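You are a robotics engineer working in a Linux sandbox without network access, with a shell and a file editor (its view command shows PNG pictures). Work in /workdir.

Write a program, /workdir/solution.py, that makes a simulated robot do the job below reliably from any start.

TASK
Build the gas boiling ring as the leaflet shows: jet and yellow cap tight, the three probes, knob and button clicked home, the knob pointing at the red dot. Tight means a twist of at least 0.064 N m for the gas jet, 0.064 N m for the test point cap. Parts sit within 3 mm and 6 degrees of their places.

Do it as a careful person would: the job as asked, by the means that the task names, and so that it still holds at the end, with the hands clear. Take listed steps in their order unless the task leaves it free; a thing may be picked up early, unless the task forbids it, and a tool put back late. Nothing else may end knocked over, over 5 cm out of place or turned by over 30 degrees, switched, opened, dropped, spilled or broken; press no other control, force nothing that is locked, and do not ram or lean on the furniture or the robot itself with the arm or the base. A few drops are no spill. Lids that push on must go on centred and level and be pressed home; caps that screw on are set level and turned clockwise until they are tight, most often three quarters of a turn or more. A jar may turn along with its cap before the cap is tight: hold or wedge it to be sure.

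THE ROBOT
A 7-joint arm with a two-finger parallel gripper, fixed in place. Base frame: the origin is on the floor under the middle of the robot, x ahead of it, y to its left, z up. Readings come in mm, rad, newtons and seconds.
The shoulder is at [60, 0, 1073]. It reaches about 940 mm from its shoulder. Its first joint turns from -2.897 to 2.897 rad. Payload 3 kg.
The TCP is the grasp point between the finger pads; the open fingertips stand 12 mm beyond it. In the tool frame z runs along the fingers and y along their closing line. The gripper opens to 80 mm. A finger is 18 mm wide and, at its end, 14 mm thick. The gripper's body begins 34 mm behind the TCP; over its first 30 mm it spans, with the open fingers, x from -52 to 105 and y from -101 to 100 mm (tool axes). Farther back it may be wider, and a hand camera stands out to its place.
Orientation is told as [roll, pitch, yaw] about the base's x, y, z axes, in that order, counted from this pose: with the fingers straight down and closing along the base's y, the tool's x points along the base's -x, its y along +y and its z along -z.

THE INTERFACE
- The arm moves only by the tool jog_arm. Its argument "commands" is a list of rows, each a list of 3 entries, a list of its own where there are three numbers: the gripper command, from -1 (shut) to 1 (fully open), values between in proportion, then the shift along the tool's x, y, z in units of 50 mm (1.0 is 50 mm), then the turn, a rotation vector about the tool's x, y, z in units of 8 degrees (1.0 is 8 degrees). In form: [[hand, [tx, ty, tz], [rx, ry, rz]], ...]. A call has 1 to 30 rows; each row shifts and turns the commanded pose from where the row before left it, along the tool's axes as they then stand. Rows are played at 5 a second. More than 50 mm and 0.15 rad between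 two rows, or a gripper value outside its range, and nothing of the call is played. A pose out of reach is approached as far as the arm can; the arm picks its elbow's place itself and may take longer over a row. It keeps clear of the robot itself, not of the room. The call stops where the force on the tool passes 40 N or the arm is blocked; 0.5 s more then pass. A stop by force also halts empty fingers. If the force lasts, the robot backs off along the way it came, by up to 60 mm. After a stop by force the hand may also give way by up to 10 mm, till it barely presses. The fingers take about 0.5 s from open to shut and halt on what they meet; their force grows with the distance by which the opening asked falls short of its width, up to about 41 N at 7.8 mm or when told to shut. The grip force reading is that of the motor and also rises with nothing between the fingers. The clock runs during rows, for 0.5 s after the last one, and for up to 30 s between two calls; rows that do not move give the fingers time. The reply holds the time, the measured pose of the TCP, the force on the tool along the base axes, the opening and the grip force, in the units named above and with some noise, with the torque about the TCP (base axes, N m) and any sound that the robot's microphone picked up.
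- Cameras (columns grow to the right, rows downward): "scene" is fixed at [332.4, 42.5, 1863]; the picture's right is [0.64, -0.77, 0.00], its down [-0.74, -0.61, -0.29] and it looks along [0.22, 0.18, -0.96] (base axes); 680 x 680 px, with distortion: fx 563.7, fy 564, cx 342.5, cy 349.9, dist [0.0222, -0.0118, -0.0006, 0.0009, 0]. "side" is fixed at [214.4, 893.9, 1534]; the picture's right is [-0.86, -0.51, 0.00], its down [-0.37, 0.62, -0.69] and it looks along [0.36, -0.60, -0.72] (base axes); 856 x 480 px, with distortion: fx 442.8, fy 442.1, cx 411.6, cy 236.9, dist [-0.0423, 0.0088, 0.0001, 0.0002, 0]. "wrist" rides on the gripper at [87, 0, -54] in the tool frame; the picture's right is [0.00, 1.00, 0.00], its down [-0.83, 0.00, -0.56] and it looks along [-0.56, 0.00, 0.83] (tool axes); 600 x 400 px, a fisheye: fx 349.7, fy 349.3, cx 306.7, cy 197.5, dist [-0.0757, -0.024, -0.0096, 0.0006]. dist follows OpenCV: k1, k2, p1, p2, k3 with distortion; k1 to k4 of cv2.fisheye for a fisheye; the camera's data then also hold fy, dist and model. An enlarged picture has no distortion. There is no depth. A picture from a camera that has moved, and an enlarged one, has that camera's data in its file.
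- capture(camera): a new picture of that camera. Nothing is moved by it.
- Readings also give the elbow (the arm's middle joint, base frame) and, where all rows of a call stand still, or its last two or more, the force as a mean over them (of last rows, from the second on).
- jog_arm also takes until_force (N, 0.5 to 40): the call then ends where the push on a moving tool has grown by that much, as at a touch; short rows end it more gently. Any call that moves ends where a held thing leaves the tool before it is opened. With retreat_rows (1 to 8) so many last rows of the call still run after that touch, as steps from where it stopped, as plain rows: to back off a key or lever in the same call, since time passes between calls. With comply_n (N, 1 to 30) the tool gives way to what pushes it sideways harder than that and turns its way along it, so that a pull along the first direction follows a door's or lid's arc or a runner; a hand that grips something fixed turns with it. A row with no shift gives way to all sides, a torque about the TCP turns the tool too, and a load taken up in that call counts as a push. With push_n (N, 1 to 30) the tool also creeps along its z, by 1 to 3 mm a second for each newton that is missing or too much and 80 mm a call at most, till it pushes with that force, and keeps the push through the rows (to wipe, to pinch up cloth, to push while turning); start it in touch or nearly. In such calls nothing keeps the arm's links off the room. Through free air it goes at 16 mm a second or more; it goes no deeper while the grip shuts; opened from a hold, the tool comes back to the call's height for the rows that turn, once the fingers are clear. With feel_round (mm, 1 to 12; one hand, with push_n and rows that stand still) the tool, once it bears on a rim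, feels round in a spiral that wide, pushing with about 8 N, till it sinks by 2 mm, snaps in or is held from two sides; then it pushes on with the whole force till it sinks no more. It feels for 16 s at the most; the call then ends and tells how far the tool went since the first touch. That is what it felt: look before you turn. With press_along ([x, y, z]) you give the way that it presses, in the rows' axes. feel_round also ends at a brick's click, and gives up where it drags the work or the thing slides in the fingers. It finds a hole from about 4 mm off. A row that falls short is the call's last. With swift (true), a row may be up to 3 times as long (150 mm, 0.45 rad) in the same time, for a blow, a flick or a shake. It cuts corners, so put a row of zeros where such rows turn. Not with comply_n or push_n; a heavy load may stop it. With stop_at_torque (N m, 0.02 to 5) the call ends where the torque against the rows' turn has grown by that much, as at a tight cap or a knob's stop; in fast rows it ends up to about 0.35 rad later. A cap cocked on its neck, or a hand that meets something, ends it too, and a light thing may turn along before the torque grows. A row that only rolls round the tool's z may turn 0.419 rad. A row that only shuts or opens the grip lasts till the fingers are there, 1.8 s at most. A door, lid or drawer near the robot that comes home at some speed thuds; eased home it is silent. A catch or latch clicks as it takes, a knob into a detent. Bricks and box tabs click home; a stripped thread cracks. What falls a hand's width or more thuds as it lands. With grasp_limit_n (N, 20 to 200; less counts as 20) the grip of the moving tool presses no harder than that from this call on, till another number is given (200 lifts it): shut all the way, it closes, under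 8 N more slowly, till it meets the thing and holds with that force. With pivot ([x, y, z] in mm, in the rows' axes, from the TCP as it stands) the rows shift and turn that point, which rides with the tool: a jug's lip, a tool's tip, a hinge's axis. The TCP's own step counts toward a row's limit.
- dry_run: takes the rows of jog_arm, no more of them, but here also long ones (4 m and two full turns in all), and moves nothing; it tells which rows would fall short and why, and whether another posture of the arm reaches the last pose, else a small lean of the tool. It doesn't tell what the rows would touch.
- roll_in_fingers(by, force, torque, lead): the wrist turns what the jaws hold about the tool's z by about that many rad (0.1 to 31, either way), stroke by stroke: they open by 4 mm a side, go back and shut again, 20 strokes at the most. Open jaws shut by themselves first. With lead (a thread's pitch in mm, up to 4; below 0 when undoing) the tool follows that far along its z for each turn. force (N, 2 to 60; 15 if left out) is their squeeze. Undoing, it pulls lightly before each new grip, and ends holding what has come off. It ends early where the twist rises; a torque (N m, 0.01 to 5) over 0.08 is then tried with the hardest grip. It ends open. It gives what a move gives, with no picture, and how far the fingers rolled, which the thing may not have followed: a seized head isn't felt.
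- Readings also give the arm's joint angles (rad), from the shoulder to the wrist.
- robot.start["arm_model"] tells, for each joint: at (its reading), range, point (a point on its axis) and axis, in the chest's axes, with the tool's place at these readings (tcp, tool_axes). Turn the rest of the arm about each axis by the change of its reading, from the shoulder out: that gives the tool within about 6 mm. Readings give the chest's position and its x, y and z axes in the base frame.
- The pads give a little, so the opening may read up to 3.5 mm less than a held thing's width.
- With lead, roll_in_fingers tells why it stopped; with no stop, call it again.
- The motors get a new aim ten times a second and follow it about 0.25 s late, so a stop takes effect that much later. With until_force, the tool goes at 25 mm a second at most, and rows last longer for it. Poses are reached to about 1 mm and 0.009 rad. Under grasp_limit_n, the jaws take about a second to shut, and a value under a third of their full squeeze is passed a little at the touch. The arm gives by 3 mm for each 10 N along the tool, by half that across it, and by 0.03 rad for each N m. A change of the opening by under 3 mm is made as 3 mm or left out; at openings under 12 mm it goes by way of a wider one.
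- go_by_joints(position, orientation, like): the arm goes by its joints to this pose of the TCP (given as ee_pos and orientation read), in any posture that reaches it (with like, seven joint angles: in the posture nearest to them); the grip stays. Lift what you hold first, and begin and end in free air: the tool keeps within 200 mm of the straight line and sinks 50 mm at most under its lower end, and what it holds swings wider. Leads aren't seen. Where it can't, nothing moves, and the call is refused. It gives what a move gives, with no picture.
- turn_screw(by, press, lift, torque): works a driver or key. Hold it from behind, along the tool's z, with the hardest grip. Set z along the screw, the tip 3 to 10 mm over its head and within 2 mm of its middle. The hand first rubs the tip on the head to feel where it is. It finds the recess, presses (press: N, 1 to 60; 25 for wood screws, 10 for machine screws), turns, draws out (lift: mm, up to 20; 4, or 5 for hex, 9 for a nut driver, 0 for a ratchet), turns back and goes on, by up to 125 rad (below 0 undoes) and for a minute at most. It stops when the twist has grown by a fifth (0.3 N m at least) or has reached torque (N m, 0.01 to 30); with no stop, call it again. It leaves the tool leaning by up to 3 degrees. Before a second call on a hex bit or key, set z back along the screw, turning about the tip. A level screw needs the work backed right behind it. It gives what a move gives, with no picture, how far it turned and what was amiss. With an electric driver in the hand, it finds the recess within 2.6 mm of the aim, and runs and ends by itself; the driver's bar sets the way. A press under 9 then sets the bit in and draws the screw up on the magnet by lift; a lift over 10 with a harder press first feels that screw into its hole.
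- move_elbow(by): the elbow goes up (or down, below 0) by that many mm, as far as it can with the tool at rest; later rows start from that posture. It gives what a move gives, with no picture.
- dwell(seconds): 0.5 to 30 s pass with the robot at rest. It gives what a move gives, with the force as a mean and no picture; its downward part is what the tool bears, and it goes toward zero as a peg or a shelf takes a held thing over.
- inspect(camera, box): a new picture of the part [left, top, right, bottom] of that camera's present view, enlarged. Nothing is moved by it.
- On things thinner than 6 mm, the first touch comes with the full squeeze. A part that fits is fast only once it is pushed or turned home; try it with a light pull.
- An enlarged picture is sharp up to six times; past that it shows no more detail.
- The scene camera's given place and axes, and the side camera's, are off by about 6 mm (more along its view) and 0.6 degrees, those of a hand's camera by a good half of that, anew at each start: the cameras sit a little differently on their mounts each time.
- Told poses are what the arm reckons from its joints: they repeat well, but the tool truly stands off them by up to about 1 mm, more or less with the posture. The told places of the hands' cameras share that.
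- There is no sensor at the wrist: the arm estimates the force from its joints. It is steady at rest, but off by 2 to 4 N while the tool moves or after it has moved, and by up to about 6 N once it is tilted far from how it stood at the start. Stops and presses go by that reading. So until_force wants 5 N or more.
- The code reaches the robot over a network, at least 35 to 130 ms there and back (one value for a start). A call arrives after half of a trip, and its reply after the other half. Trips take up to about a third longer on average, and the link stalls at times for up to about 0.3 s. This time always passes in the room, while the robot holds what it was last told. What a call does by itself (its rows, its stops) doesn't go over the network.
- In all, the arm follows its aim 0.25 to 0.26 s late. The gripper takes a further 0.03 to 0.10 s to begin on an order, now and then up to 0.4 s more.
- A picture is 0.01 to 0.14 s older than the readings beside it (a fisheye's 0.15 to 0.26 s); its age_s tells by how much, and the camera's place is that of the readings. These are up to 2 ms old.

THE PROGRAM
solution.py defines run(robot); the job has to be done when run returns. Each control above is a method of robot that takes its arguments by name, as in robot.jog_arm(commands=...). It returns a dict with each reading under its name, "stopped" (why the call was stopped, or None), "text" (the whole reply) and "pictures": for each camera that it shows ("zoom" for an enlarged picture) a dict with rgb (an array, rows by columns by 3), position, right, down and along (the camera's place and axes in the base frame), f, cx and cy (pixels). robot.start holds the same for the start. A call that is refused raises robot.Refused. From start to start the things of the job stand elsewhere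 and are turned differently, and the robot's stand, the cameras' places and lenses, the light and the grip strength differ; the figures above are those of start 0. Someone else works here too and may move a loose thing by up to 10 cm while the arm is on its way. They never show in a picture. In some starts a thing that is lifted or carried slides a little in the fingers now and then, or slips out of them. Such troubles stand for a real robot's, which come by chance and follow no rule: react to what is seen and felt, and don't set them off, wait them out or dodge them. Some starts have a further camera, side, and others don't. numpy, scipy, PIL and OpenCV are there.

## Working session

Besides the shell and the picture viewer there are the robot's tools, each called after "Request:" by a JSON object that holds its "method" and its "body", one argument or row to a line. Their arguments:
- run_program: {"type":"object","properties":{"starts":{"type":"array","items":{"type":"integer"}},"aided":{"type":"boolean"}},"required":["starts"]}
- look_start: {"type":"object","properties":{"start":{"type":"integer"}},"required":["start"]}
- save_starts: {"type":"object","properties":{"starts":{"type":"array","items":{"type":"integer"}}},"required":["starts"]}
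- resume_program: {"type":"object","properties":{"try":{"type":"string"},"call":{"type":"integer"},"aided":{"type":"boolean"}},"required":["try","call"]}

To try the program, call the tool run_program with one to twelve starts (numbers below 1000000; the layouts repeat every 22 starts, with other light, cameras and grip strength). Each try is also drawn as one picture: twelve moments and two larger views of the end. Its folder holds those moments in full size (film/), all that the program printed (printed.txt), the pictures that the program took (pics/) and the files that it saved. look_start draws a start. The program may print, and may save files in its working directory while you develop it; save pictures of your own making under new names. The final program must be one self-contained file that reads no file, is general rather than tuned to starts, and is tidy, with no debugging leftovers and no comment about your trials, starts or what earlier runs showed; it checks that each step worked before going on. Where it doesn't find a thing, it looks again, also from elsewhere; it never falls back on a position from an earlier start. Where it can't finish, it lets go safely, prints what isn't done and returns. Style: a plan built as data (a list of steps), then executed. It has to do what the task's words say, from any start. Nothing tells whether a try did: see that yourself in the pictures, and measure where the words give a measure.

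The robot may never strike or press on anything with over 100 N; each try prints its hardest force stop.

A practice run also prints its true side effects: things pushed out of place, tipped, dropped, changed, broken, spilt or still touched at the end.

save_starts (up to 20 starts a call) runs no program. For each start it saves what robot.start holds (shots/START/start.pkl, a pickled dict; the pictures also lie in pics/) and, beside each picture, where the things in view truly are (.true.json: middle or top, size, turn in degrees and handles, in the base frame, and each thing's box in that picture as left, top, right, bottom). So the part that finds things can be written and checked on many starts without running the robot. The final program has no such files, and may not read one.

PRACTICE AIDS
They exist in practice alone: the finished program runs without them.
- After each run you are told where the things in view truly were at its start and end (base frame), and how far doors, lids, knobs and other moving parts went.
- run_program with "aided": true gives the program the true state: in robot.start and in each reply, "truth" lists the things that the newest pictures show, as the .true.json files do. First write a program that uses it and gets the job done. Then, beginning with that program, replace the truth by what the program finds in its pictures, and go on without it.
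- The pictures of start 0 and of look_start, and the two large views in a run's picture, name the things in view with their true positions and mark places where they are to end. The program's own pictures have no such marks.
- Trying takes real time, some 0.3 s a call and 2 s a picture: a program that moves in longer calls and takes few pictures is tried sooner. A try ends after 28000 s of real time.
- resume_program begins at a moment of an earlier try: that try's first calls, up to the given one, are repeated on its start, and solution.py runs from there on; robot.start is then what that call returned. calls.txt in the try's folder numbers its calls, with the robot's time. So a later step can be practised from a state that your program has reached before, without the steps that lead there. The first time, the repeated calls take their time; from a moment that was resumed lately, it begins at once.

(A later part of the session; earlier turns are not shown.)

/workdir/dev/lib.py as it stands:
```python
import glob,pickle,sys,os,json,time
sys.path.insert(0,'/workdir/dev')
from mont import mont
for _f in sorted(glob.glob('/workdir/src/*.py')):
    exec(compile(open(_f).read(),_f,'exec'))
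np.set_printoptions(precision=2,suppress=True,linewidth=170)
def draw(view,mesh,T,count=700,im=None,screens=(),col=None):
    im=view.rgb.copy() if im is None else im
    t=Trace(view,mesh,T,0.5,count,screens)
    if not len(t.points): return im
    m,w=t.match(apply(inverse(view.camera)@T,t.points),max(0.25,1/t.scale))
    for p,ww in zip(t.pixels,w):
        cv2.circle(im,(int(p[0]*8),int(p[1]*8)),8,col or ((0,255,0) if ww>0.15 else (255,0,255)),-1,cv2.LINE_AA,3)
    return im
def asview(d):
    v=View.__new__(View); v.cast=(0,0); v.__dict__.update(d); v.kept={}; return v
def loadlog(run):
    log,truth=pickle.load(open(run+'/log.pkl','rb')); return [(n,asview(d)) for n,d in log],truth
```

Request:
{"method": "run_program", "body": {
  "starts": [0,9,10,11],
  "aided": true
}}

```text
start 0: the program ran to its end; ended at 1219 s after 584 calls; force stops 0; side effects: none; picture: runs/029_start0/film.png
truly, at the start (base frame, mm): gas boiling ring middle [679.0, 238.0, 788.0], turned -96.0 degrees; spill ring middle [700.0, 573.0, 757.0], turned -87.0 degrees; burner body middle [473.0, 680.0, 767.0], turned -10.0 degrees; flame ring middle [546.0, 584.0, 757.0], turned -156.0 degrees; burner cap middle [505.0, 466.0, 756.0], turned 43.0 degrees; pan rest middle [749.0, 45.0, 787.0], turned 2.0 degrees; pan rest middle [751.0, -15.0, 787.0], turned 2.0 degrees; pan rest middle [753.0, -75.0, 787.0], turned 2.0 degrees; pan rest middle [754.0, -135.0, 787.0], turned 2.0 degrees; knob bezel middle [587.0, -238.0, 744.0], turned -38.0 degrees; gas jet middle [687.0, -148.0, 755.0], turned 91.0 degrees; igniter middle [653.0, -18.0, 774.0], turned -88.0 degrees; thermocouple middle [654.0, -73.0, 776.0], turned -88.0 degrees; pilot burner middle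 [651.0, 37.0, 773.0], turned -88.0 degrees; gas knob middle [509.0, -43.0, 762.0], turned 125.0 degrees; spark button middle [600.0, -99.0, 756.0], turned -88.0 degrees
truly, at the end (base frame, mm): gas boiling ring middle [678.0, 238.0, 788.0], turned -96.0 degrees; spill ring middle [693.0, 237.0, 819.0], turned 13.0 degrees; burner body middle [693.0, 237.0, 832.0], turned -141.0 degrees; flame ring middle [693.0, 237.0, 856.0], turned 163.0 degrees; burner cap middle [693.0, 237.0, 868.0], turned -9.0 degrees; pan rest middle [742.0, 177.0, 849.0], turned -51.0 degrees; pan rest middle [753.0, 286.0, 849.0], turned 39.0 degrees; pan rest middle [644.0, 297.0, 849.0], turned 129.0 degrees; pan rest middle [633.0, 188.0, 849.0], turned -141.0 degrees; knob bezel middle [557.0, 250.0, 814.0], turned -55.0 degrees; gas jet middle [693.0, 237.0, 832.0], turned -171.0 degrees; igniter middle [698.0, 280.0, 837.0], turned 175.0 degrees; thermocouple middle [650.0, 241.0, 838.0], turned -156.0 degrees; pilot burner middle [689.0, 193.0, 835.0], turned 23.0 degrees; gas knob middle [557.0, 250.0, 833.0], turned -96.0 degrees; spark button middle [549.0, 170.0, 822.0], turned -26.0 degrees
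pan rest 4: the arm was stopped: stopped in row 5: the held thing left the tool; the commanded pose is now the measured one
gas knob: the arm was stopped: stopped in row 11: the held thing left the tool; the commanded pose is now the measured one
The boiling ring is built.

start 9: the program ran to its end; ended at 2533 s after 1040 calls; force stops 0; side effects: none; picture: runs/029_start9/film.png
truly, at the start (base frame, mm): gas boiling ring middle [520.0, 267.0, 788.0], turned 89.0 degrees; spill ring middle [598.0, 551.0, 757.0], turned -92.0 degrees; burner body middle [448.0, 752.0, 762.0], turned 94.0 degrees; flame ring middle [416.0, 551.0, 757.0], turned -63.0 degrees; burner cap middle [375.0, 461.0, 752.0], turned 85.0 degrees; pan rest middle [670.0, 36.0, 787.0], turned -6.0 degrees; pan rest middle [664.0, -24.0, 787.0], turned -6.0 degrees; pan rest middle [658.0, -83.0, 787.0], turned -6.0 degrees; pan rest middle [652.0, -143.0, 787.0], turned -6.0 degrees; knob bezel middle [518.0, 78.0, 752.0], turned -68.0 degrees; gas jet middle [403.0, -208.0, 747.0], turned -112.0 degrees; igniter middle [566.0, -14.0, 774.0], turned -96.0 degrees; thermocouple middle [561.0, -69.0, 776.0], turned -96.0 degrees; pilot burner middle [572.0, 41.0, 773.0], turned -96.0 degrees; gas knob middle [413.0, 45.0, 760.0], turned -53.0 degrees; spark button middle [503.0, -88.0, 756.0], turned -96.0 degrees
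truly, at the end (base frame, mm): gas boiling ring middle [519.0, 267.0, 788.0], turned 89.0 degrees; spill ring middle [503.0, 267.0, 819.0], turned -152.0 degrees; burner body middle [503.0, 267.0, 832.0], turned 168.0 degrees; flame ring middle [502.0, 267.0, 856.0], turned 160.0 degrees; burner cap middle [502.0, 267.0, 868.0], turned -19.0 degrees; pan rest middle [447.0, 214.0, 849.0], turned -136.0 degrees; pan rest middle [450.0, 323.0, 849.0], turned 134.0 degrees; pan rest middle [557.0, 211.0, 849.0], turned -46.0 degrees; pan rest middle [560.0, 321.0, 849.0], turned 44.0 degrees; knob bezel middle [640.0, 263.0, 814.0], turned 31.0 degrees; gas jet middle [504.0, 267.0, 832.0], turned 176.0 degrees; igniter middle [502.0, 223.0, 837.0], turned -161.0 degrees; thermocouple middle [548.0, 266.0, 838.0], turned -175.0 degrees; pilot burner middle [505.0, 311.0, 835.0], turned 40.0 degrees; gas knob middle [641.0, 264.0, 833.0], turned 87.0 degrees; spark button middle [643.0, 344.0, 822.0], turned -34.0 degrees
igniter: the fingers met something 10 mm over the igniter
pilot burner: the fingers met something 9 mm over the pilot burner
pan rest 1: the fingers shut on 0.0 mm, not on the pan rest
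pan rest 1: the fingers shut on 0.0 mm, not on the pan rest
pan rest 4: the pan rest is no longer where it was seen
pan rest 4: the hand has no room to take the pan rest
pan rest 4: the fingers shut on 0.0 mm, not on the pan rest
pan rest 4: the hand has no room to take the pan rest
pan rest 4: the hand has no room to take the pan rest
pan rest 4: no hold takes the pan rest to its seat
pan rest 4: the pan rest is no longer where it was seen
pan rest 4: no hold takes the pan rest to its seat
pan rest 4: no hold takes the pan rest to its seat
pan rest 4: no hold takes the pan rest to its seat
pan rest 4: no hold takes the pan rest to its seat
pan rest 4: the fingers shut on 0.0 mm, not on the pan rest
pan rest 4: no hold takes the pan rest to its seat
pan rest 4: no hold takes the pan rest to its seat
The boiling ring is built.

start 10: the program ran to its end; ended at 676 s after 290 calls; force stops 0; side effects: none; picture: runs/029_start10/film.png
truly, at the start (base frame, mm): gas boiling ring middle [560.0, 230.0, 788.0], turned -92.0 degrees; spill ring middle [597.0, 545.0, 757.0], turned -90.0 degrees; burner body middle [497.0, 773.0, 762.0], turned 17.0 degrees; flame ring middle [424.0, 533.0, 757.0], turned 50.0 degrees; burner cap middle [416.0, 408.0, 754.0], turned -158.0 degrees; pan rest middle [668.0, 17.0, 787.0], turned -4.0 degrees; pan rest middle [664.0, -42.0, 787.0], turned -4.0 degrees; pan rest middle [659.0, -102.0, 787.0], turned -4.0 degrees; pan rest middle [655.0, -162.0, 787.0], turned -4.0 degrees; knob bezel middle [461.0, 40.0, 752.0], turned -13.0 degrees; gas jet middle [536.0, -165.0, 755.0], turned 84.0 degrees; igniter middle [566.0, -35.0, 774.0], turned -94.0 degrees; thermocouple middle [561.0, -90.0, 776.0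], turned -94.0 degrees; pilot burner middle [570.0, 20.0, 773.0], turned -94.0 degrees; gas knob middle [398.0, -35.0, 758.0], turned 95.0 degrees; spark button middle [505.0, -111.0, 756.0], turned -94.0 degrees
truly, at the end (base frame, mm): gas boiling ring middle [560.0, 230.0, 788.0], turned -92.0 degrees; spill ring middle [597.0, 545.0, 757.0], turned -90.0 degrees; burner body middle [497.0, 773.0, 762.0], turned 17.0 degrees; flame ring middle [424.0, 533.0, 757.0], turned 50.0 degrees; burner cap middle [416.0, 408.0, 754.0], turned -158.0 degrees; pan rest middle [668.0, 17.0, 787.0], turned -4.0 degrees; pan rest middle [664.0, -42.0, 787.0], turned -4.0 degrees; pan rest middle [659.0, -102.0, 787.0], turned -4.0 degrees; pan rest middle [655.0, -162.0, 787.0], turned -4.0 degrees; knob bezel middle [461.0, 40.0, 752.0], turned -13.0 degrees; gas jet middle [536.0, -165.0, 755.0], turned 84.0 degrees; igniter middle [566.0, -35.0, 774.0], turned -94.0 degrees; thermocouple middle [561.0, -90.0, 776.0], turned -94.0 degrees; pilot burner middle [570.0, 20.0, 773.0], turned -94.0 degrees; gas knob middle [398.0, -35.0, 758.0], turned 95.0 degrees; spark button middle [505.0, -111.0, 756.0], turned -94.0 degrees
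gas jet: the arm does not reach the place
gas jet: the arm does not reach the place
gas jet: the arm does not reach the place
gas jet: the arm does not reach the place
gas jet: the arm does not reach the place
gas jet: the arm does not reach the place
gas jet: the arm does not reach the place
gas jet: the arm does not reach the place
gas jet: the arm does not reach the place
gas jet: the arm does not reach the place
gas jet: the arm does not reach the place
gas jet: the arm does not reach the place
gas jet: the arm does not reach the place
gas jet: the arm does not reach the place
gas jet: the arm does not reach the place
gas jet: the arm does not reach the place
Not done: gas jet, test point cap, igniter, thermocouple, pilot burner, spill ring, burner body, flame ring, burner cap, pan rest 1, pan rest 2, pan rest 3, pan rest 4, knob bezel, gas knob, spark button

start 11: the program ran to its end; ended at 1395 s after 701 calls; force stops 0; side effects: none; picture: runs/029_start11/film.png
truly, at the start (base frame, mm): gas boiling ring middle [669.0, 240.0, 788.0], turned -90.0 degrees; spill ring middle [703.0, 563.0, 757.0], turned -22.0 degrees; burner body middle [505.0, 724.0, 762.0], turned 101.0 degrees; flame ring middle [484.0, 558.0, 754.0], turned 120.0 degrees; burner cap middle [486.0, 451.0, 749.0], turned -136.0 degrees; pan rest middle [746.0, 39.0, 787.0], turned 3.0 degrees; pan rest middle [750.0, -21.0, 787.0], turned 3.0 degrees; pan rest middle [753.0, -80.0, 787.0], turned 3.0 degrees; pan rest middle [757.0, -140.0, 787.0], turned 3.0 degrees; knob bezel middle [492.0, -132.0, 749.0], turned 174.0 degrees; gas jet middle [694.0, -175.0, 755.0], turned 29.0 degrees; igniter middle [651.0, -26.0, 774.0], turned -87.0 degrees; thermocouple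 middle [655.0, -81.0, 776.0], turned -87.0 degrees; pilot burner middle [648.0, 28.0, 773.0], turned -87.0 degrees; gas knob middle [544.0, -48.0, 762.0], turned 44.0 degrees; spark button middle [647.0, -119.0, 756.0], turned -3.0 degrees
truly, at the end (base frame, mm): gas boiling ring middle [669.0, 240.0, 788.0], turned -90.0 degrees; spill ring middle [685.0, 239.0, 819.0], turned 92.0 degrees; burner body middle [684.0, 240.0, 832.0], turned 172.0 degrees; flame ring middle [684.0, 240.0, 856.0], turned 180.0 degrees; burner cap middle [684.0, 240.0, 868.0], turned 166.0 degrees; pan rest middle [738.0, 186.0, 849.0], turned -45.0 degrees; pan rest middle [739.0, 295.0, 849.0], turned 45.0 degrees; pan rest middle [629.0, 295.0, 849.0], turned 135.0 degrees; pan rest middle [629.0, 186.0, 849.0], turned -135.0 degrees; knob bezel middle [547.0, 241.0, 814.0], turned 173.0 degrees; gas jet middle [684.0, 240.0, 832.0], turned -164.0 degrees; igniter middle [684.0, 284.0, 837.0], turned 179.0 degrees; thermocouple middle [640.0, 240.0, 838.0], turned -169.0 degrees; pilot burner middle [683.0, 196.0, 835.0], turned 7.0 degrees; gas knob middle [547.0, 241.0, 833.0], turned -88.0 degrees; spark button middle [546.0, 161.0, 822.0], turned 96.0 degrees
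gas jet: the arm does not reach the place
pan rest 4: the pan rest 4 stays 4.2 mm over its seat
pan rest 4: the pan rest 4 stays 15.6 mm over its seat
pan rest 4: the pan rest 4 stays 18.8 mm over its seat
pan rest 4: the pan rest 4 stays 21.1 mm over its seat
pan rest 4: the pan rest 4 stays 19.9 mm over its seat
pan rest 4: the pan rest 4 stays 20.2 mm over its seat
pan rest 4: the pan rest 4 stays 4.6 mm over its seat
pan rest 4: the hand has no room to set the pan rest down
pan rest 4: the hand has no room to set the pan rest down
pan rest 4: the hand has no room to set the pan rest down
pan rest 4: the hand has no room to set the pan rest down
pan rest 4: the hand has no room to set the pan rest down
The boiling ring is built.
```

```bash
cd /workdir; head -70 runs/029_start10/trace.txt | cut -c1-190 | tail -45; grep -n "" runs/029_start10/calls.txt | sed -n 45,52p | cut -c1-200
```

```text
[25]       thermocouple 0.32 at [563.1 -87.7 775.1] tilt 2 err [ 2.1  2.3 -0.9] truetilt 0
[28]   refine burner cap True 0.42 at [417.  408.2 753.3] tilt 25 err [ 1.   0.2 -0.7] truetilt 24
[31]   refine pan rest True 0.56 at [ 656.2 -160.5  785.9] tilt 3 err [ 1.2  1.5 -1.1] truetilt 2
[33]   refine pilot burner True 0.49 at [570.3  20.6 772.5] tilt 1 err [ 0.3  0.6 -0.5] truetilt 0
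[36]     move_elbow {} [659.4, -55.9, 922.0] F [0.9, 2.0, -0.3] w 79.9 []
[38]   refine pan rest True 0.54 at [ 660.  -102.8  786. ] tilt 3 err [ 1.  -0.8 -1. ] truetilt 2
[40]   refine pan rest True 0.58 at [665.  -42.9 786. ] tilt 2 err [ 1.  -0.9 -1. ] truetilt 2
[42]   refine pan rest True 0.58 at [670.1  19.6 786.1] tilt 3 err [ 2.1  2.6 -0.9] truetilt 2
[45]   refine burner cap False 0.44 at [482.8 816.6 747.3] tilt 3 err [ 66.8 408.6  -6.7] truetilt 24
[47]     jog_arm {} [277.1, -246.8, 896.3] F [2.5, -0.2, 1.3] w 79.9 ['out of reach, approached as far as the arm can: row 3 (row 3: joint 5, 6 at its end (1 is at the shoulder); short by 40
[48]     move_elbow {} [277.1, -246.7, 896.3] F [2.5, -0.2, 1.3] w 79.9 []
[49]     jog_arm {} [276.2, -255.5, 894.1] F [1.6, 0.2, -0.5] w 79.9 ['out of reach, approached as far as the arm can: row 1 (row 1: joint 5, 6 at its end (1 is at the shoulder); short by 30
[50]   refine pan rest False 0.39 at [ 333.5 -321.7  779.4] tilt 3 err [-321.5 -159.7   -7.6] truetilt 2
[51]     jog_arm {} [324.0, -230.9, 890.9] F [2.2, 0.5, 1.6] w 79.9 ['out of reach, approached as far as the arm can: row 3 (row 3: joint 5, 6 at its end (1 is at the shoulder); short by 17.
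[52]     move_elbow {} [323.8, -231.0, 890.9] F [2.1, 0.3, 1.8] w 79.9 []
[53]     jog_arm {} [334.0, -224.7, 889.2] F [0.8, -0.5, 0.4] w 79.9 ['out of reach, approached as far as the arm can: row 1 (row 1: joint 5, 6 at its end (1 is at the shoulder); short by 23
[54]   refine igniter True 0.31 at [571.9 -24.8 773.8] tilt 0 err [ 5.9 10.2 -0.2] truetilt 0
[55]     jog_arm {} [350.1, -214.0, 886.9] F [1.4, 0.2, 1.7] w 79.9 ['out of reach, approached as far as the arm can: row 2 (row 2: joint 5, 6 at its end (1 is at the shoulder); short by 19.
[56]     move_elbow {} [349.9, -214.2, 886.9] F [1.5, 0.3, 1.7] w 79.9 []
[57]     jog_arm {} [358.9, -207.7, 885.3] F [0.3, 0.7, 0.5] w 79.9 ['out of reach, approached as far as the arm can: row 1 (row 1: joint 5, 6 at its end (1 is at the shoulder); short by 27.
[58]   refine pilot burner True 0.52 at [574.4  28.1 772.6] tilt 2 err [ 4.4  8.1 -0.4] truetilt 0
[59]     jog_arm {} [391.3, -193.5, 885.8] F [2.2, 0.4, -0.5] w 79.9 ['out of reach, approached as far as the arm can: row 2 (row 2: joint 3, 5, 6 at its end (1 is at the shoulder); short by
[60]     move_elbow {} [391.1, -193.6, 885.8] F [2.1, 0.3, -0.6] w 79.9 []
[61]     jog_arm {} [399.6, -188.5, 886.2] F [0.3, -1.0, 0.3] w 79.9 ['out of reach, approached as far as the arm can: row 1 (row 1: joint 3, 5, 6 at its end (1 is at the shoulder); short by
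[62]   refine thermocouple True 0.62 at [565.  -84.7 775.2] tilt 3 err [ 4.   5.3 -0.8] truetilt 0
[63]     jog_arm {} [411.9, -187.3, 884.6] F [2.3, 0.5, 0.8] w 79.9 ['out of reach, approached as far as the arm can: row 2 (row 2: joint 3, 5, 6 at its end (1 is at the shoulder); short by 
[64]     move_elbow {} [411.8, -187.4, 884.8] F [2.2, 0.4, 0.9] w 79.9 []
[65]     jog_arm {} [422.3, -185.3, 883.2] F [1.0, -0.4, -0.8] w 79.9 ['out of reach, approached as far as the arm can: row 1 (row 1: joint 3, 5, 6 at its end (1 is at the shoulder); short b
[66]   refine gas jet True 0.53 at [ 537.2 -164.5  755.2] tilt 90 err [1.2 0.5 0.2] truetilt 90
[66]   plan none
[66]   HALT [555.  311.3 818.5] [0. 1. 0.]
[66]   plan cost 8.3 at [-7.9 -0.1  8. ] hold lean 105 tool x [-1.   0.1 -0.3] z [ 0.3 -0.  -1. ]
[67]     jog_arm {} [447.1, -178.7, 864.4] F [0.3, 0.0, 1.4] w 79.9 ['out of reach, approached as far as the arm can: row 5 (row 5: joint 3, 5 at its end (1 is at the shoulder); short by 11.
[68]     move_elbow {} [447.0, -178.6, 864.5] F [0.3, -0.1, 1.3] w 79.9 []
[69]     jog_arm {} [474.4, -172.8, 845.7] F [1.3, 0.5, 1.2] w 79.9 ['out of reach, approached as far as the arm can: row 4 (row 4: joint 3, 5 at its end (1 is at the shoulder); short by 7.0
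[71]   refine gas jet True 0.62 at [ 537.8 -163.9  754.3] tilt 90 err [ 1.8  1.1 -0.7] truetilt 90
[71]   plan cost 8.5 at [-7.9 -0.   7.9] hold lean 105 tool x [-1.   0.1 -0.3] z [ 0.3 -0.  -1. ]
[72]     jog_arm {} [485.0, -170.1, 833.5] F [1.1, 0.6, 1.1] w 29.9 ['out of reach, approached as far as the arm can: row 3 (row 3: joint 3, 5 at its end (1 is at the shoulder); short by 15.
[73]     move_elbow {} [484.9, -170.3, 833.6] F [1.2, 0.6, 1.0] w 29.9 []
[74]     jog_arm {} [493.4, -169.3, 823.3] F [1.8, 1.0, 0.2] w 29.9 ['out of reach, approached as far as the arm can: row 2 (row 2: joint 3, 5 at its end (1 is at the shoulder); short by 16.
[74] HITCH the arm does not reach the place
[76]   RECOVERED False
[76]   REVIEWED ['gas jet', 'test point cap', 'igniter']
[77]     jog_arm {} [493.3, -169.9, 843.5] F [2.3, 0.1, 1.0] w 38.9 ['out of reach, approached as far as the arm can: row 2 (row 2: joint 3, 5 at its end (1 is at the shoulder); short by 6.0
[78]     move_elbow {} [493.3, -169.9, 843.6] F [2.2, 0.2, 0.9] w 38.9 []
45:45 131.8 s inspect
46:46 140.6 s jog_arm
47:47 141.9 s jog_arm
48:48 142.8 s move_elbow
49:49 143.6 s jog_arm
50:50 143.7 s inspect
51:51 148.2 s jog_arm
52:52 149.2 s move_elbow
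```

```bash
cd /workdir && grep -n -B12 -A6 "does not reach" runs/029_start11/trace.txt | cut -c1-190; ls runs/029_start10 runs/029_start10/film
```

```text
36-[52]   lower 0.9 [-0.  -0.5] F [-2.2, 1.3, 3.5]
37-[56]   refine gas jet True 0.54 at [661.3 151.8 817.3] tilt 90 err [ 1.3 -0.2  0.3] truetilt 90
38-[56]   plan cost 6.6 at [-8.5  0.  15. ] hold lean 30 tool x [0.1 0.5 0.9] z [ 0.2  0.8 -0.5]
39-[59]   refine gas jet True 0.22 at [661.3 152.2 818.5] tilt 90 err [1.3 0.2 1.5] truetilt 90
40-[59]   plan cost 6.0 at [-7.  0. 12.] hold lean 30 tool x [0.1 0.5 0.9] z [ 0.2  0.8 -0.5]
41-[64]   lower 0.0 [-0.7 -0.3] F [-2.1, 1.1, 2.6]
42-[65]   grasp 16.0/16 skew 0.0 [ 0.1  0.5 14.4]
43-[69]   gauge [-0.4  0.2 -0.7] [-10.1   0.  -17.6] 0.25 0.35 n150 at [685.2 241.1 866.7] tilt 0 err [-0.8 -0.9  0.7] truetilt 1
44-[69]      base 0.41 [0.4 0.  0.4]
45-[73]   lower 0.2 [-0.  -0.1] F [-2.1, -0.3, 0.2]
46-[74]   gauge [-0.3 -0.8  0. ] [-20.   -1.6 -35.5] 0.33 0.45 n30 at [686.  239.8 846.7] tilt 2 err [ 0.  -0.2  0.7] truetilt 0
47-[74]      base 0.41 [0.2 0.1 0.2]
48:[74] HITCH the arm does not reach the place
49-[75]   RECOVERED True
50-[77]     move_elbow {} [567.0, 40.8, 784.5] F [-1.1, -0.2, -0.7] w 16.0 []
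51-[79]   gauge [0.1 0.  0. ] [0. 0. 0.] 0.41 0.42 n30 at [571.3  44.1 780.7] tilt 2 err [ 0.3 -0.9  0.7] truetilt 1
52-[81]   gauge [-0.   0.1 -0.1] [-0.3 -0.  -0.5] 0.31 0.43 n30 at [685.7 240.7 866.9] tilt 0 err [ 0.7 -0.3  0.9] truetilt 2
53-[81]      base 0.41 [-0.3 -0.1 -0.1]
54-[85]   lower -0.3 [-0.3 -0.3] F [-1.8, -0.3, 1.2]
runs/029_start10:
bench.pkl
calls.txt
film
film.png
pics
printed.txt
solution.py
trace.txt
views.pkl

runs/029_start10/film:
00_0s.png
01_21s.png
02_47s.png
03_94s.png
04_124s.png
05_148s.png
06_212s.png
07_261s.png
08_376s.png
09_471s.png
10_597s.png
11_676s.png
```

```bash
cd /workdir && awk '/STEP pan rest 3/,/STEP pan rest 4/' runs/029_start11/trace.txt | grep -v "base 0\." | cut -c1-170 | head -120
```

```text
[422] STEP pan rest 3 True clock 921 real 1073
[425]   refine pan rest True 0.53 at [ 758.  -140.8  786.8] tilt 2 err [ 1.  -0.8 -0.2] truetilt 2
[425]   plan cost 1.8 at [ 0.  0. 73.] hold lean 0 tool x [1.  0.1 0. ] z [ 0. -0. -1.]
[428]   refine pan rest True 0.53 at [ 757.4 -141.4  787.3] tilt 2 err [ 0.4 -1.4  0.3] truetilt 2
[428]   plan cost 1.8 at [ 0.  0. 73.] hold lean 0 tool x [1.  0.1 0. ] z [ 0.  0. -1.]
[433]   lower 0.0 [ 0.2 -0.1] F [-0.9, -1.3, 0.6]
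[434]   grasp 14.0/14 skew 0.0 [-0.2  0.  73. ]
[438]   gauge [-5.  -0.6  4.2] [ 0.3 -4.2  0.2] 0.28 0.42 n50 at [631.4 186.4 899.3] tilt 4 err [ 1.4  0.4 -1.7] truetilt 0
[442]   lower -0.3 [-0.4 -0.4] F [-1.9, -0.1, -0.6]
[443]   gauge [-0.   0.1  0.1] [-0.   0.   0.1] 0.28 0.31 n50 at [629.1 184.  881. ] tilt 0 err [ 2.1  1.  -2. ] truetilt 5
[445]     jog_arm {'until_force': 7.0} [607.2, 163.4, 904.0] F [-1.8, -0.4, -2.4] w 14.0 ['stopped in row 5: touch']
[445]   lower 18.1 [1.2 1.8] F [-1.8, -0.4, -2.4]
[449]   lower 6.2 [ 0.3 -0.1] F [-8.5, -2.4, 20.4]
[449] HITCH the pan rest 4 stays 4.2 mm over its seat
[450]   RECOVERED True
[454]   gauge [-4.3 -0.1  2.4] [ 0.1 -2.9 -0.1] 0.37 0.44 n10 at [ 605.7 -158.   807.5] tilt 3 err [ 3.7  0.  -3.5] truetilt 4
[456]   gauge [ 0.  -0.1 -0.1] [0. 0. 0.] 0.39 0.39 n10 at [629.5 184.5 901.6] tilt 0 err [ 2.5  1.5 -3.4] truetilt 7
[460]   lower 0.0 [ 0.1 -0.4] F [-1.4, 0.3, -0.4]
[461]   gauge [0. 0. 0.] [-0.  0.  0.] 0.34 0.35 n10 at [629.5 184.1 881. ] tilt 0 err [ 2.5  1.1 -3. ] truetilt 7
[463]     jog_arm {'until_force': 7.0} [606.7, 162.0, 907.8] F [-2.3, 0.6, 0.6] w 14.0 ['stopped in row 4: touch']
[463]   lower 19.5 [0.6 0.5] F [-2.3, 0.6, 0.6]
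[466]     jog_arm {'until_force': 17.5} [609.5, 165.2, 905.9] F [-3.1, -0.9, 3.0] w 14.0 ['stopped in row 7: touch']
[466]   lower 17.6 [2.8 3.2] F [-3.1, -0.9, 3.0]
[466] HITCH the pan rest 4 stays 15.6 mm over its seat
[467]   RECOVERED True
[469]   gauge [ 7.3  0.2 -2.6] [-0.2  5.1  0. ] 0.17 0.30 n50 at [627.3 182.2 901.6] tilt 5 err [ 2.3  1.2 -1.4] truetilt 12
[473]   lower 0.2 [0.3 0.1] F [-3.0, -0.4, -1.8]
[474]   gauge [ 0.1 -0.1 -0. ] [0. 0. 0.] 0.31 0.32 n10 at [629.7 184.6 881.4] tilt 0 err [ 2.7  1.6 -1.6] truetilt 7
[476]     jog_arm {'until_force': 7.0} [606.7, 162.1, 906.5] F [-2.4, 0.0, 2.1] w 14.0 ['stopped in row 4: touch']
[476]   lower 21.2 [1.  0.4] F [-2.4, 0.0, 2.1]
[478]     jog_arm {'until_force': 17.5} [607.1, 163.2, 906.1] F [-3.1, -0.9, 2.5] w 14.0 ['stopped in row 4: touch']
[478]   lower 20.8 [0.4 1.1] F [-3.1, -0.9, 2.5]
[478] HITCH the pan rest 4 stays 18.8 mm over its seat
[479]   RECOVERED True
[481]   gauge [ 3.9 -0.2 -2.9] [0.2 2.9 0.5] 0.25 0.38 n10 at [ 601.7 -159.5  809.5] tilt 3 err [ 2.7 -0.5  0.5] truetilt 9
[484]   gauge [-0.   0.   0.1] [0. 0. 0.] 0.31 0.35 n10 at [628.8 184.5 900.7] tilt 0 err [1.8 0.5 0.7] truetilt 6
[488]   lower 0.5 [ 0.  -0.1] F [-2.9, 0.5, -1.1]
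[489]   gauge [0.  0.  0.2] [-0.  0. -0.] 0.27 0.34 n50 at [629.5 184.5 881.6] tilt 0 err [2.5 0.5 0.6] truetilt 6
[491]     jog_arm {'until_force': 7.0} [606.3, 161.7, 906.4] F [-3.5, 0.1, 0.4] w 14.0 ['stopped in row 3: touch']
[491]   lower 23.3 [0.2 0.2] F [-3.5, 0.1, 0.4]
[493]     jog_arm {'until_force': 17.5} [606.9, 162.3, 906.2] F [-1.6, 0.6, 0.2] w 14.0 ['stopped in row 4: touch']
[493]   lower 23.1 [0.6 0.6] F [-1.6, 0.6, 0.2]
[493] HITCH the pan rest 4 stays 21.1 mm over its seat
[494]   RECOVERED True
[496]   gauge [ 1.3 -0.   0.6] [-0.1  1.  -0.2] 0.25 0.34 n10 at [629.1 184.  901.1] tilt 1 err [2.1 1.  0.1] truetilt 8
[500]   lower -0.4 [ 0.5 -0.5] F [-1.9, 0.6, -0.6]
[501]   gauge [0.1 0.  0.2] [-0.  0.  0.] 0.30 0.31 n50 at [630.  183.9 881. ] tilt 0 err [3.  0.9 0. ] truetilt 7
[503]     jog_arm {'until_force': 7.0} [606.0, 161.7, 906.1] F [-3.0, -0.8, 3.6] w 14.0 ['stopped in row 4: touch']
[503]   lower 22.1 [0.1 0.1] F [-3.0, -0.8, 3.6]
[505]     jog_arm {'until_force': 17.5} [606.4, 162.7, 905.9] F [-1.5, 0.8, 2.1] w 14.0 ['stopped in row 4: touch']
[505]   lower 21.9 [0.4 1. ] F [-1.5, 0.8, 2.1]
[505] HITCH the pan rest 4 stays 19.9 mm over its seat
[506]   RECOVERED True
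[508]   gauge [ 1.7 -0.1 -0.9] [0.  1.3 0.1] 0.33 0.40 n10 at [ 602.9 -159.1  807.5] tilt 1 err [ 2.9 -1.1  0.5] truetilt 8
[510]   gauge [-0.2  0.   0.1] [ 0. -0. -0.] 0.30 0.34 n50 at [630.  184.5 902.5] tilt 0 err [2.  0.5 0.5] truetilt 7
[514]   lower -0.1 [0.8 0.3] F [-1.2, 0.1, -1.1]
[515]   gauge [ 0.1 -0.   0.2] [-0.   0.  -0.1] 0.26 0.31 n50 at [630.3 184.9 881.5] tilt 0 err [ 2.3  0.9 -0.5] truetilt 7
[517]     jog_arm {'until_force': 7.0} [605.8, 161.9, 905.8] F [-0.4, -1.6, -1.9] w 14.0 ['stopped in row 4: touch']
[517]   lower 22.5 [-0.1  0.3] F [-0.4, -1.6, -1.9]
[519]     jog_arm {'until_force': 17.5} [606.6, 161.9, 905.5] F [-2.4, -1.0, 1.5] w 14.0 ['stopped in row 4: touch']
[519]   lower 22.2 [0.8 0. ] F [-2.4, -1.0, 1.5]
[519] HITCH the pan rest 4 stays 20.2 mm over its seat
[520]   RECOVERED True
[525]     jog_arm {'until_force': 7.0} [789.5, -139.7, 843.6] F [-2.8, -0.1, -1.9] w 14.0 ['stopped in row 5: touch']
[525]   lower 22.8 [ 0.4 -0.1] F [-2.8, -0.1, -1.9]
[526]    MOVED pan rest [-14.   1. -43.] tilt 10 57
[529]   seat pan rest 3 [-0.7  0.8 -3.9] [-0.3  0.6  0.9] 0.46
[529]   seat pan rest 2 [-0.1  1.2 -2.4] [ 0.8 -0.4  0.2] 0.45
[529]   seat pan rest 1 [-0.1 -1.3 -1.7] [-0.9 -0.2 -0.3] 0.45
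[529]   seat burner cap [ 0.1 -0.3 -2.9] [-1.8  0.5  1. ] 0.60
[529]   seat spill ring [ 1.3  0.7 -1.6] [-0.4 -0.4  1.2] 0.47
[529]   REVIEWED ['pan rest 4', 'knob bezel', 'gas knob']
[532]   refine pan rest True 0.33 at [ 754.1 -137.6  761.2] tilt 29 err [ 8.1  3.4 -3.8] truetilt 57
[532]   plan cost 1.0 at [-0. -0. 73.] hold lean 15 tool x [-1.   0.1  0.2] z [-0.2  0.  -1. ]
[535]   refine pan rest True 0.31 at [ 747.4 -147.1  761.5] tilt 61 err [ 1.4 -6.1 -3.5] truetilt 57
[535]   plan cost 5.3 at [ 0.  0. 73.] hold lean 25 tool x [-0.8 -0.  -0.6] z [ 0.6 -0.1 -0.8]
[538]   refine pan rest True 0.34 at [ 747.3 -147.3  761.6] tilt 61 err [ 1.3 -6.3 -3.4] truetilt 57
[538]   plan cost 4.1 at [ 0.  0. 73.] hold lean 25 tool x [-0.8 -0.  -0.6] z [ 0.6 -0.1 -0.8]
[543]   lower 0.2 [-0.6  0.2] F [-1.6, -0.2, -0.4]
[544]    MOVED pan rest [ 1. -5.  1.] tilt 57 57
[544]    MOVED gas knob [ 5. -3.  0.] tilt 0 0
[544]    MOVED spark button [ 1. -5.  0.] tilt 0 0
[544]   grasp 14.0/14 skew 0.0 [-30.5  -0.5  66.6]
[547]   gauge [ 0.2 -0.1 -0.2] [ 0.1  0.  -0.3] 0.32 0.41 n10 at [628.5 184.9 902.4] tilt 0 err [ 2.5  3.9 -1.6] truetilt 3
[551]   lower -0.1 [-0.1 -0. ] F [-3.3, 0.4, -0.4]
[552]   gauge [ 0.  -0.1 -0.2] [-0.1  0.   0.2] 0.33 0.38 n10 at [629.3 184.9 881.6] tilt 0 err [ 3.3  3.9 -1.4] truetilt 3
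[554]     jog_arm {'until_force': 7.0} [605.6, 162.1, 905.7] F [-2.9, 2.3, -2.1] w 14.0 ['stopped in row 4: touch']
[554]   lower 24.4 [-0.2  1.4] F [-2.9, 2.3, -2.1]
[558]     jog_arm {'until_force': 17.5} [606.7, 163.5, 887.9] F [-1.5, 0.8, -1.0] w 14.0 ['stopped in row 6: touch']
[558]   lower 6.6 [1.1 1.4] F [-1.5, 0.8, -1.0]
[558] HITCH the pan rest 4 stays 4.6 mm over its seat
[559]   RECOVERED True
[561]   gauge [ 2.2 -0.1  1.3] [-0.  2.  0.] 0.31 0.40 n10 at [ 605.4 -158.   807.4] tilt 2 err [ 5.4  2.  -0.6] truetilt 3
[561] HITCH the hand has no room to set the pan rest down
[562]   RECOVERED True
[562] HITCH the hand has no room to set the pan rest down
[563]   RECOVERED True
[565]   gauge [-0. -0.  0.] [-0.  0.  0.] 0.40 0.41 n10 at [ 602.4 -158.7  808.8] tilt 2 err [ 5.4  1.3 -1.2] truetilt 3
[565] HITCH the hand has no room to set the pan rest down
[566]   RECOVERED True
[566] HITCH the hand has no room to set the pan rest down
[567]   RECOVERED True
[569]   gauge [-0. -0. -0.] [-0.  0.  0.] 0.40 0.40 n10 at [ 602.5 -158.8  808.6] tilt 2 err [ 5.5  1.2 -1.4] truetilt 3
[569] HITCH the hand has no room to set the pan rest down
[570]   RECOVERED True
[577]   lower -0.4 [ 0.  -0.1] F [-1.8, 0.5, 0.1]
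[578]    MOVED pan rest [  2. -10. -14.] tilt 60 46
[581]   seat pan rest 3 [0.6 1.  1.1] [ 1.  -1.   0.1] 0.44
[581]   seat pan rest 2 [-0.1  1.4 -2.7] [ 1.  -0.   0.4] 0.42
[581]   seat pan rest 1 [1.6 0.  1.1] [-0.1 -2.7 -0.1] 0.47
[581]   seat burner cap [ 0.1  0.4 -2. ] [-2.   0.9  0.9] 0.53
[581]   seat spill ring [ 1.1  0.8 -1.5] [-0.6 -0.1  1.3] 0.48
[581]   REVIEWED ['pan rest 4', 'knob bezel', 'gas knob']
[583]   refine pan rest True 0.52 at [572.5 575.5 754.9] tilt 46 err [ 1.5 -0.5 -1.1] truetilt 46
[583]   plan cost 0.5 at [ 0.  0. 73.] hold lean 0 tool x [-0.3  0.6  0.7] z [-0.4  0.6 -0.7]
[587]   refine pan rest True 0.50 at [573.1 576.1 755.7] tilt 46 err [ 2.1  0.1 -0.3] truetilt 46
[587]   plan cost 0.5 at [ 0.  0. 73.] hold lean 0 tool x [-0.3  0.6  0.7] z [-0.4  0.6 -0.7]
[592]   lower -0.1 [0.1 0.2] F [-2.3, 1.0, 1.3]
[593]   grasp 14.0/14 skew 0.0 [ 0.3 -0.7 72.9]
[597]   gauge [-0.1 -0.   0.5] [-0. -0.  0.] 0.40 0.42 n10 at [629.5 184.4 901. ] tilt 0 err [ 1.5  0.4 -0. ] truetilt 0
```

```bash
cd /workdir && cat dev/show.py; cat src/b_fit.py; cat dev/gauges.py
```

```text
from lib import *
KINDS={k.name:k.mesh for k in list(globals().values()) if isinstance(k,Kind)}; KINDS['base']=BASE
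def views(run):
    out=[]; calls=[int(l.split()[0]) for l in open(run+'/calls.txt') if 'inspect' in l]; pngs=sorted(glob.glob(run+'/pics/*_zoom.png'),key=lambda p:int(os.path.basename(p).split('_')[0])); file=dict(zip(calls[-len(pngs):],pngs))
    for n,tag,d,solids in pickle.load(open(run+'/views.pkl','rb')):
        v=asview(d); v.rgb=cv2.imread(file[n])[...,::-1].copy(); out.append((n,tag,v,solids))
    return out
if __name__=='__main__':
    run=glob.glob('runs/'+sys.argv[1]+'*')[0] if not sys.argv[1].startswith('runs') else sys.argv[1]
    want=sys.argv[2].split(','); cols=int(sys.argv[3]) if len(sys.argv)>3 else 4; size=int(sys.argv[4]) if len(sys.argv)>4 else 400
    ims,labels=[],[]
    for n,tag,v,solids in views(run):
        if (tag in want or str(n) in want) and f'{n} {tag}' not in labels:
            im=v.rgb.copy()
            if len(sys.argv)<6:
              for name,T in solids:
                try: im=draw(v,KINDS[name],T,300 if name=='base' else 90,im)
                except Exception as e: pass
            ims.append(im); labels.append(f'{n} {tag}')
    mont(ims,cols,size,'v/a.png',labels)


# ---------------------------------------------------------------- pictures and edge fitting

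VIVID = ('red', 'yellow', 'brass', 'copper', 'blue', 'white')


class View:
    """An undistorted picture with the camera's told pose, and the colour cast of its light."""

    def __init__(self, picture, mount=None, cast=(0, 0), tool=None, opening=None):
        self.rgb = np.ascontiguousarray(picture['rgb'])
        self.f, self.middle = picture['f'], np.array([picture['cx'], picture['cy']])
        axes = np.array([picture['right'], picture['down'], picture['along']], float).T
        self.told = pose(picture['position'], Rotation.from_matrix(axes).as_matrix())
        self.camera = self.told if mount is None else self.told @ mount
        self.cast, self.tool, self.opening = cast, tool, opening
        self.size = np.array(self.rgb.shape[1::-1])
        self.kept = {}

    @property
    def eye(self):
        return self.camera[:3, 3]

    def flatten(self, points):
        return points[..., :2] / np.maximum(points[..., 2:], 1e-3) * self.f + self.middle

    def project(self, points):
        return self.flatten(apply(inverse(self.camera), points))

    def rays(self, pixels):
        flat = (np.asarray(pixels, float) - self.middle) / self.f
        return unit(np.concatenate([flat, np.ones_like(flat[..., :1])], axis=-1)) @ self.camera[:3, :3].T

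    def on_plane(self, pixels, height):
        rays = self.rays(pixels)
        return self.eye + rays * (height - self.eye[2]) / np.minimum(rays[..., 2:], -1e-3)

    def scale(self, point):
        """Pixels to a mm at that point."""
        return self.f / max(apply(inverse(self.camera), point)[2], 1.0)

    def inside(self, pixels, margin=0.0):
        return np.all((pixels >= margin) & (pixels <= self.size - 1 - margin), axis=-1)

    def cover(self, mesh, T):
        """The pixels that the solids cover."""
        mask = np.zeros(self.rgb.shape[:2], np.uint8)
        for triangle in np.rint(self.project(apply(T, mesh.corners))).clip(-9999, 9999).astype(np.int32)[mesh.triangles]:
            cv2.fillConvexPoly(mask, triangle, 1)
        return cv2.dilate(mask, np.ones((7, 7), np.uint8)) > 0

    def smooth(self, sigma, colour=None):
        """The picture blurred, with a like contrast in dark and light parts; a vivid paint is a layer of its own."""
        sigma = round(2 ** (round(2 * np.log2(sigma)) / 2), 2)
        key = sigma, colour if colour in VIVID else None
        if key not in self.kept and key[1]:
            self.kept[key] = np.dstack([self.smooth(sigma), 70 * cv2.GaussianBlur(paint(self, colour), (0, 0), sigma)])
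        elif key not in self.kept:
            self.kept[key] = 20 * np.sqrt(cv2.GaussianBlur(self.rgb.astype(np.float32), (0, 0), sigma) + 8)

    def grain(self, sigma, colour):
        """Where the picture has edges and which way they face, as vectors at twice their angle."""
        key = 'grain', round(2 * np.log2(max(sigma, 0.7))), colour if colour in VIVID else None
        if key not in self.kept:
            sigma = 2 ** (key[1] / 2)
            tones = self.smooth(max(0.5 * sigma, 0.7), colour)
            dx, dy = (cv2.Sobel(tones, -1, *order) * max(0.5 * sigma, 1.2) / 3 for order in ((1, 0), (0, 1)))
            power = dot(dx, dx) + dot(dy, dy)
            facing = np.dstack([dot(dx, dx) - dot(dy, dy), 2 * dot(dx, dy)]) / (power + 250)[..., None]
            self.kept[key] = cv2.GaussianBlur(facing, (0, 0), sigma)

    def sample(self, pixels, sigma=1.0, colour=None):
        grid = pixels.astype(np.float32).reshape(len(pixels), -1, 2)
        out = cv2.remap(self.smooth(sigma, colour), grid, None, cv2.INTER_LINEAR, borderMode=cv2.BORDER_REPLICATE)
        return out.reshape(*pixels.shape[:-1], -1)


class Trace:
    """A mesh's visible edges in one view, each with the picture's edges that cross its normal."""

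    def __init__(self, view, mesh, T, reach, count, screens=(), colour=None):
        self.view, self.colour = view, colour
        eye = apply(inverse(T), view.eye)
        corners = view.project(apply(T, mesh.corners))
        low, high = np.clip(corners.min(0), 0, view.size), np.clip(corners.max(0), 0, view.size)
        focus = view.eye + view.rays((low + high) / 2) * np.linalg.norm(eye - mesh.corners.mean(0))
        self.scale = view.scale(focus)
        spacing = max(5 * np.linalg.norm(high - low) / count, 2.0) / self.scale
        edges, share, rim = mesh.outline(eye, spacing)
        points, tangents = mesh.along(edges, share)
        world = apply(T, points)
        pixels = view.project(world)
        keep = view.inside(pixels, 4) & (apply(inverse(view.camera), world)[:, 2] > 10)
        for screen, S in screens:
            keep[keep] = ~screen.hides(apply(inverse(S), view.eye), apply(inverse(S), world[keep]))
        self.shown = keep.mean() if len(keep) else 0.0
        self.edges, self.share, self.rim = edges[keep], share[keep], rim[keep]
        self.points, self.pixels = points[keep], pixels[keep]
        way = unit(view.project(apply(T, self.points + 0.1 * tangents[keep])) - self.pixels)
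        self.normals = way[:, ::-1] * [1, -1]
        self._search(way, reach * self.scale)

    def _search(self, way, reach):
        step = max(reach / 14, 0.7)
        half = int(max(reach / step, 4)) + 2
        if not len(way):
            self.offsets = self.strength = np.zeros((0, 2 * half - 3))
            return
        across = np.arange(-half, half + 1) * step
        sigma = max(0.9 * step, 1.0)
        grid = (self.pixels[:, None, None] + across[None, :, None, None] * self.normals[:, None, None]
                + np.array([-2.0, 0, 2.0])[None, None, :, None] * sigma * way[:, None, None])
        tones = self.view.sample(grid, sigma, self.colour)
        slope = np.linalg.norm((tones[:, 2:] - tones[:, :-2]).mean(axis=2), axis=-1) / (2 * step)
        drift = np.linalg.norm(tones[:, 2:-2, 2] - tones[:, 2:-2, 0], axis=-1) / (4 * sigma)
        a, b, c = slope[:, :-2], slope[:, 1:-1], slope[:, 2:]
        contrast = np.maximum(b - 1.2 * drift, 0) * np.hypot(sigma, 1.2) * 1.45
        peak = (b > a) & (b >= c) & (contrast > 3.5)
        self.offsets = across[2:-2] + step * 0.5 * (a - c) / np.minimum(a - 2 * b + c, -1e-6)
        self.strength = np.where(peak, contrast / (contrast + 12), 0)

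    def match(self, seen, tolerance):
        """The misses (mm) of the points, given in camera axes, and the weight of each."""
        moved = self.slide(seen)
        miss = moved[:, None] - self.offsets / self.scale
        worth = self.strength / (1 + (miss / tolerance) ** 2)
        best = np.argmax(worth, axis=1)[:, None]
        miss = np.take_along_axis(miss, best, 1)[:, 0]
        return miss, np.take_along_axis(self.strength, best, 1)[:, 0] / (1 + (miss / tolerance) ** 2) ** 2

    def support(self, seen, tolerance):
        """How well the picture's edges bear out the points (0 to 1)."""
        weights = self.match(seen, max(tolerance, 1 / self.scale))[1]
        return float(weights.sum() / (len(weights) + 5))

    def slide(self, seen):
        return np.sum((self.view.flatten(seen) - self.pixels) * self.normals, axis=1) / self.scale


def adjust(traces, seen, values, spread, reach, centre=0.0, rounds=5):
    """Robust least squares: seen(values) gives each trace's points in its camera's axes."""
    values, spread = np.array(values, float), np.array(spread, float)
    nudges = np.diag(np.minimum(spread * 1e-2, 1e-3))
    now = seen(values)
    moved = np.concatenate([t.slide(p) for t, p in zip(traces, now)])
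    slopes = np.array([(np.concatenate([t.slide(p) for t, p in zip(traces, seen(values + d))]) - moved) / d.sum()
                       for d in nudges]).T
    for tolerance in reach * np.geomspace(0.7, 0.25, rounds):
        pairs = [t.match(p, max(tolerance, 0.6 / t.scale)) for t, p in zip(traces, now)]
        miss, weight = (np.concatenate(part) for part in zip(*pairs))
        weight = weight / (reach * 0.8) ** 2
        normal = slopes.T @ (slopes * weight[:, None]) + np.diag(spread ** -2)
        values -= np.linalg.solve(normal, slopes.T @ (miss * weight) + (values - centre) / spread ** 2)
        now = seen(values)
    return values
import sys,re,glob,numpy as np
for d in sorted(glob.glob(f'runs/{sys.argv[1]}_*')):
    L=open(d+'/trace.txt').read().split('\n')
    for i,l in enumerate(L):
        if ' gauge ' in l:
            B=re.findall(r'\[([^\]]*)\]',l); v=[np.array(b.split(),float) for b in B[1:]]
            m=re.search(r'tilt (\d+) err.*truetilt (\d+)',l); sc=re.search(r'(-?\d\.\d\d) (-?\d\.\d\d) n',l)
            name=next((re.search('STEP (.*) (True|False)',x)[1] for x in L[i:] if 'STEP' in x),'?')
            bad=(len(v)>3 and np.linalg.norm(v[3])>3) or (m and abs(int(m[1])-int(m[2]))>3) or (np.linalg.norm(v[0])>2.5 and 'spill' not in name) or float(sc[2])<0.25
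            if bad: print(d[-7:],name,re.sub(r' at \[[^\]]*\]','',l))
```

```bash
cd /workdir && python dev/show.py runs/029_start11 438,443,454,461,547,597 3 560; python dev/gauges.py 028; python dev/gauges.py 029 | grep -v "start11 pan rest 4" | cut -c1-170
```

```text
_start7 pilot burner [194]   gauge [-3.4  0.2  4.4] [-0.2 -6.3 -0.8] 0.12 0.29 n50 tilt 7 err [-0.6  0.   3.1] truetilt 0
_start7 pilot burner [199]   gauge [ 2.7 -0.   1.2] [ 0.2  4.3 -1.1] 0.23 0.35 n10 tilt 4 err [-1.3  0.3  1.7] truetilt 6
start11 igniter [157]   gauge [-3.  -0.2 -1. ] [ 0.1 -4.6 -0. ] 0.22 0.36 n10 tilt 5 err [ 1.  -0.6  1.2] truetilt 1
start11 igniter [162]   gauge [ 0.1 -0.   0.2] [-0.  0. -0.] 0.30 0.31 n50 tilt 0 err [ 0.7 -1.   1.4] truetilt 4
start11 thermocouple [185]   gauge [-1.2 -0.8 -2.6] [ 0.2 -3.2 -0.3] 0.08 0.31 n10 tilt 3 err [ 0.8 -0.8  2.5] truetilt 0
_start9 pan rest 2 [517]   gauge [29.6  0.1 -5.6] [-0.1 24.1  0. ] 0.06 0.45 n50 tilt 24 err [-0.5  0.8  0.8] truetilt 25
_start9 pan rest 4 [849]   gauge [-2.8 -0.4 -0.7] [ 0.2 -2.2  0. ] 0.39 0.51 n10 tilt 2 err [-0.2  1.   2. ] truetilt 1
```

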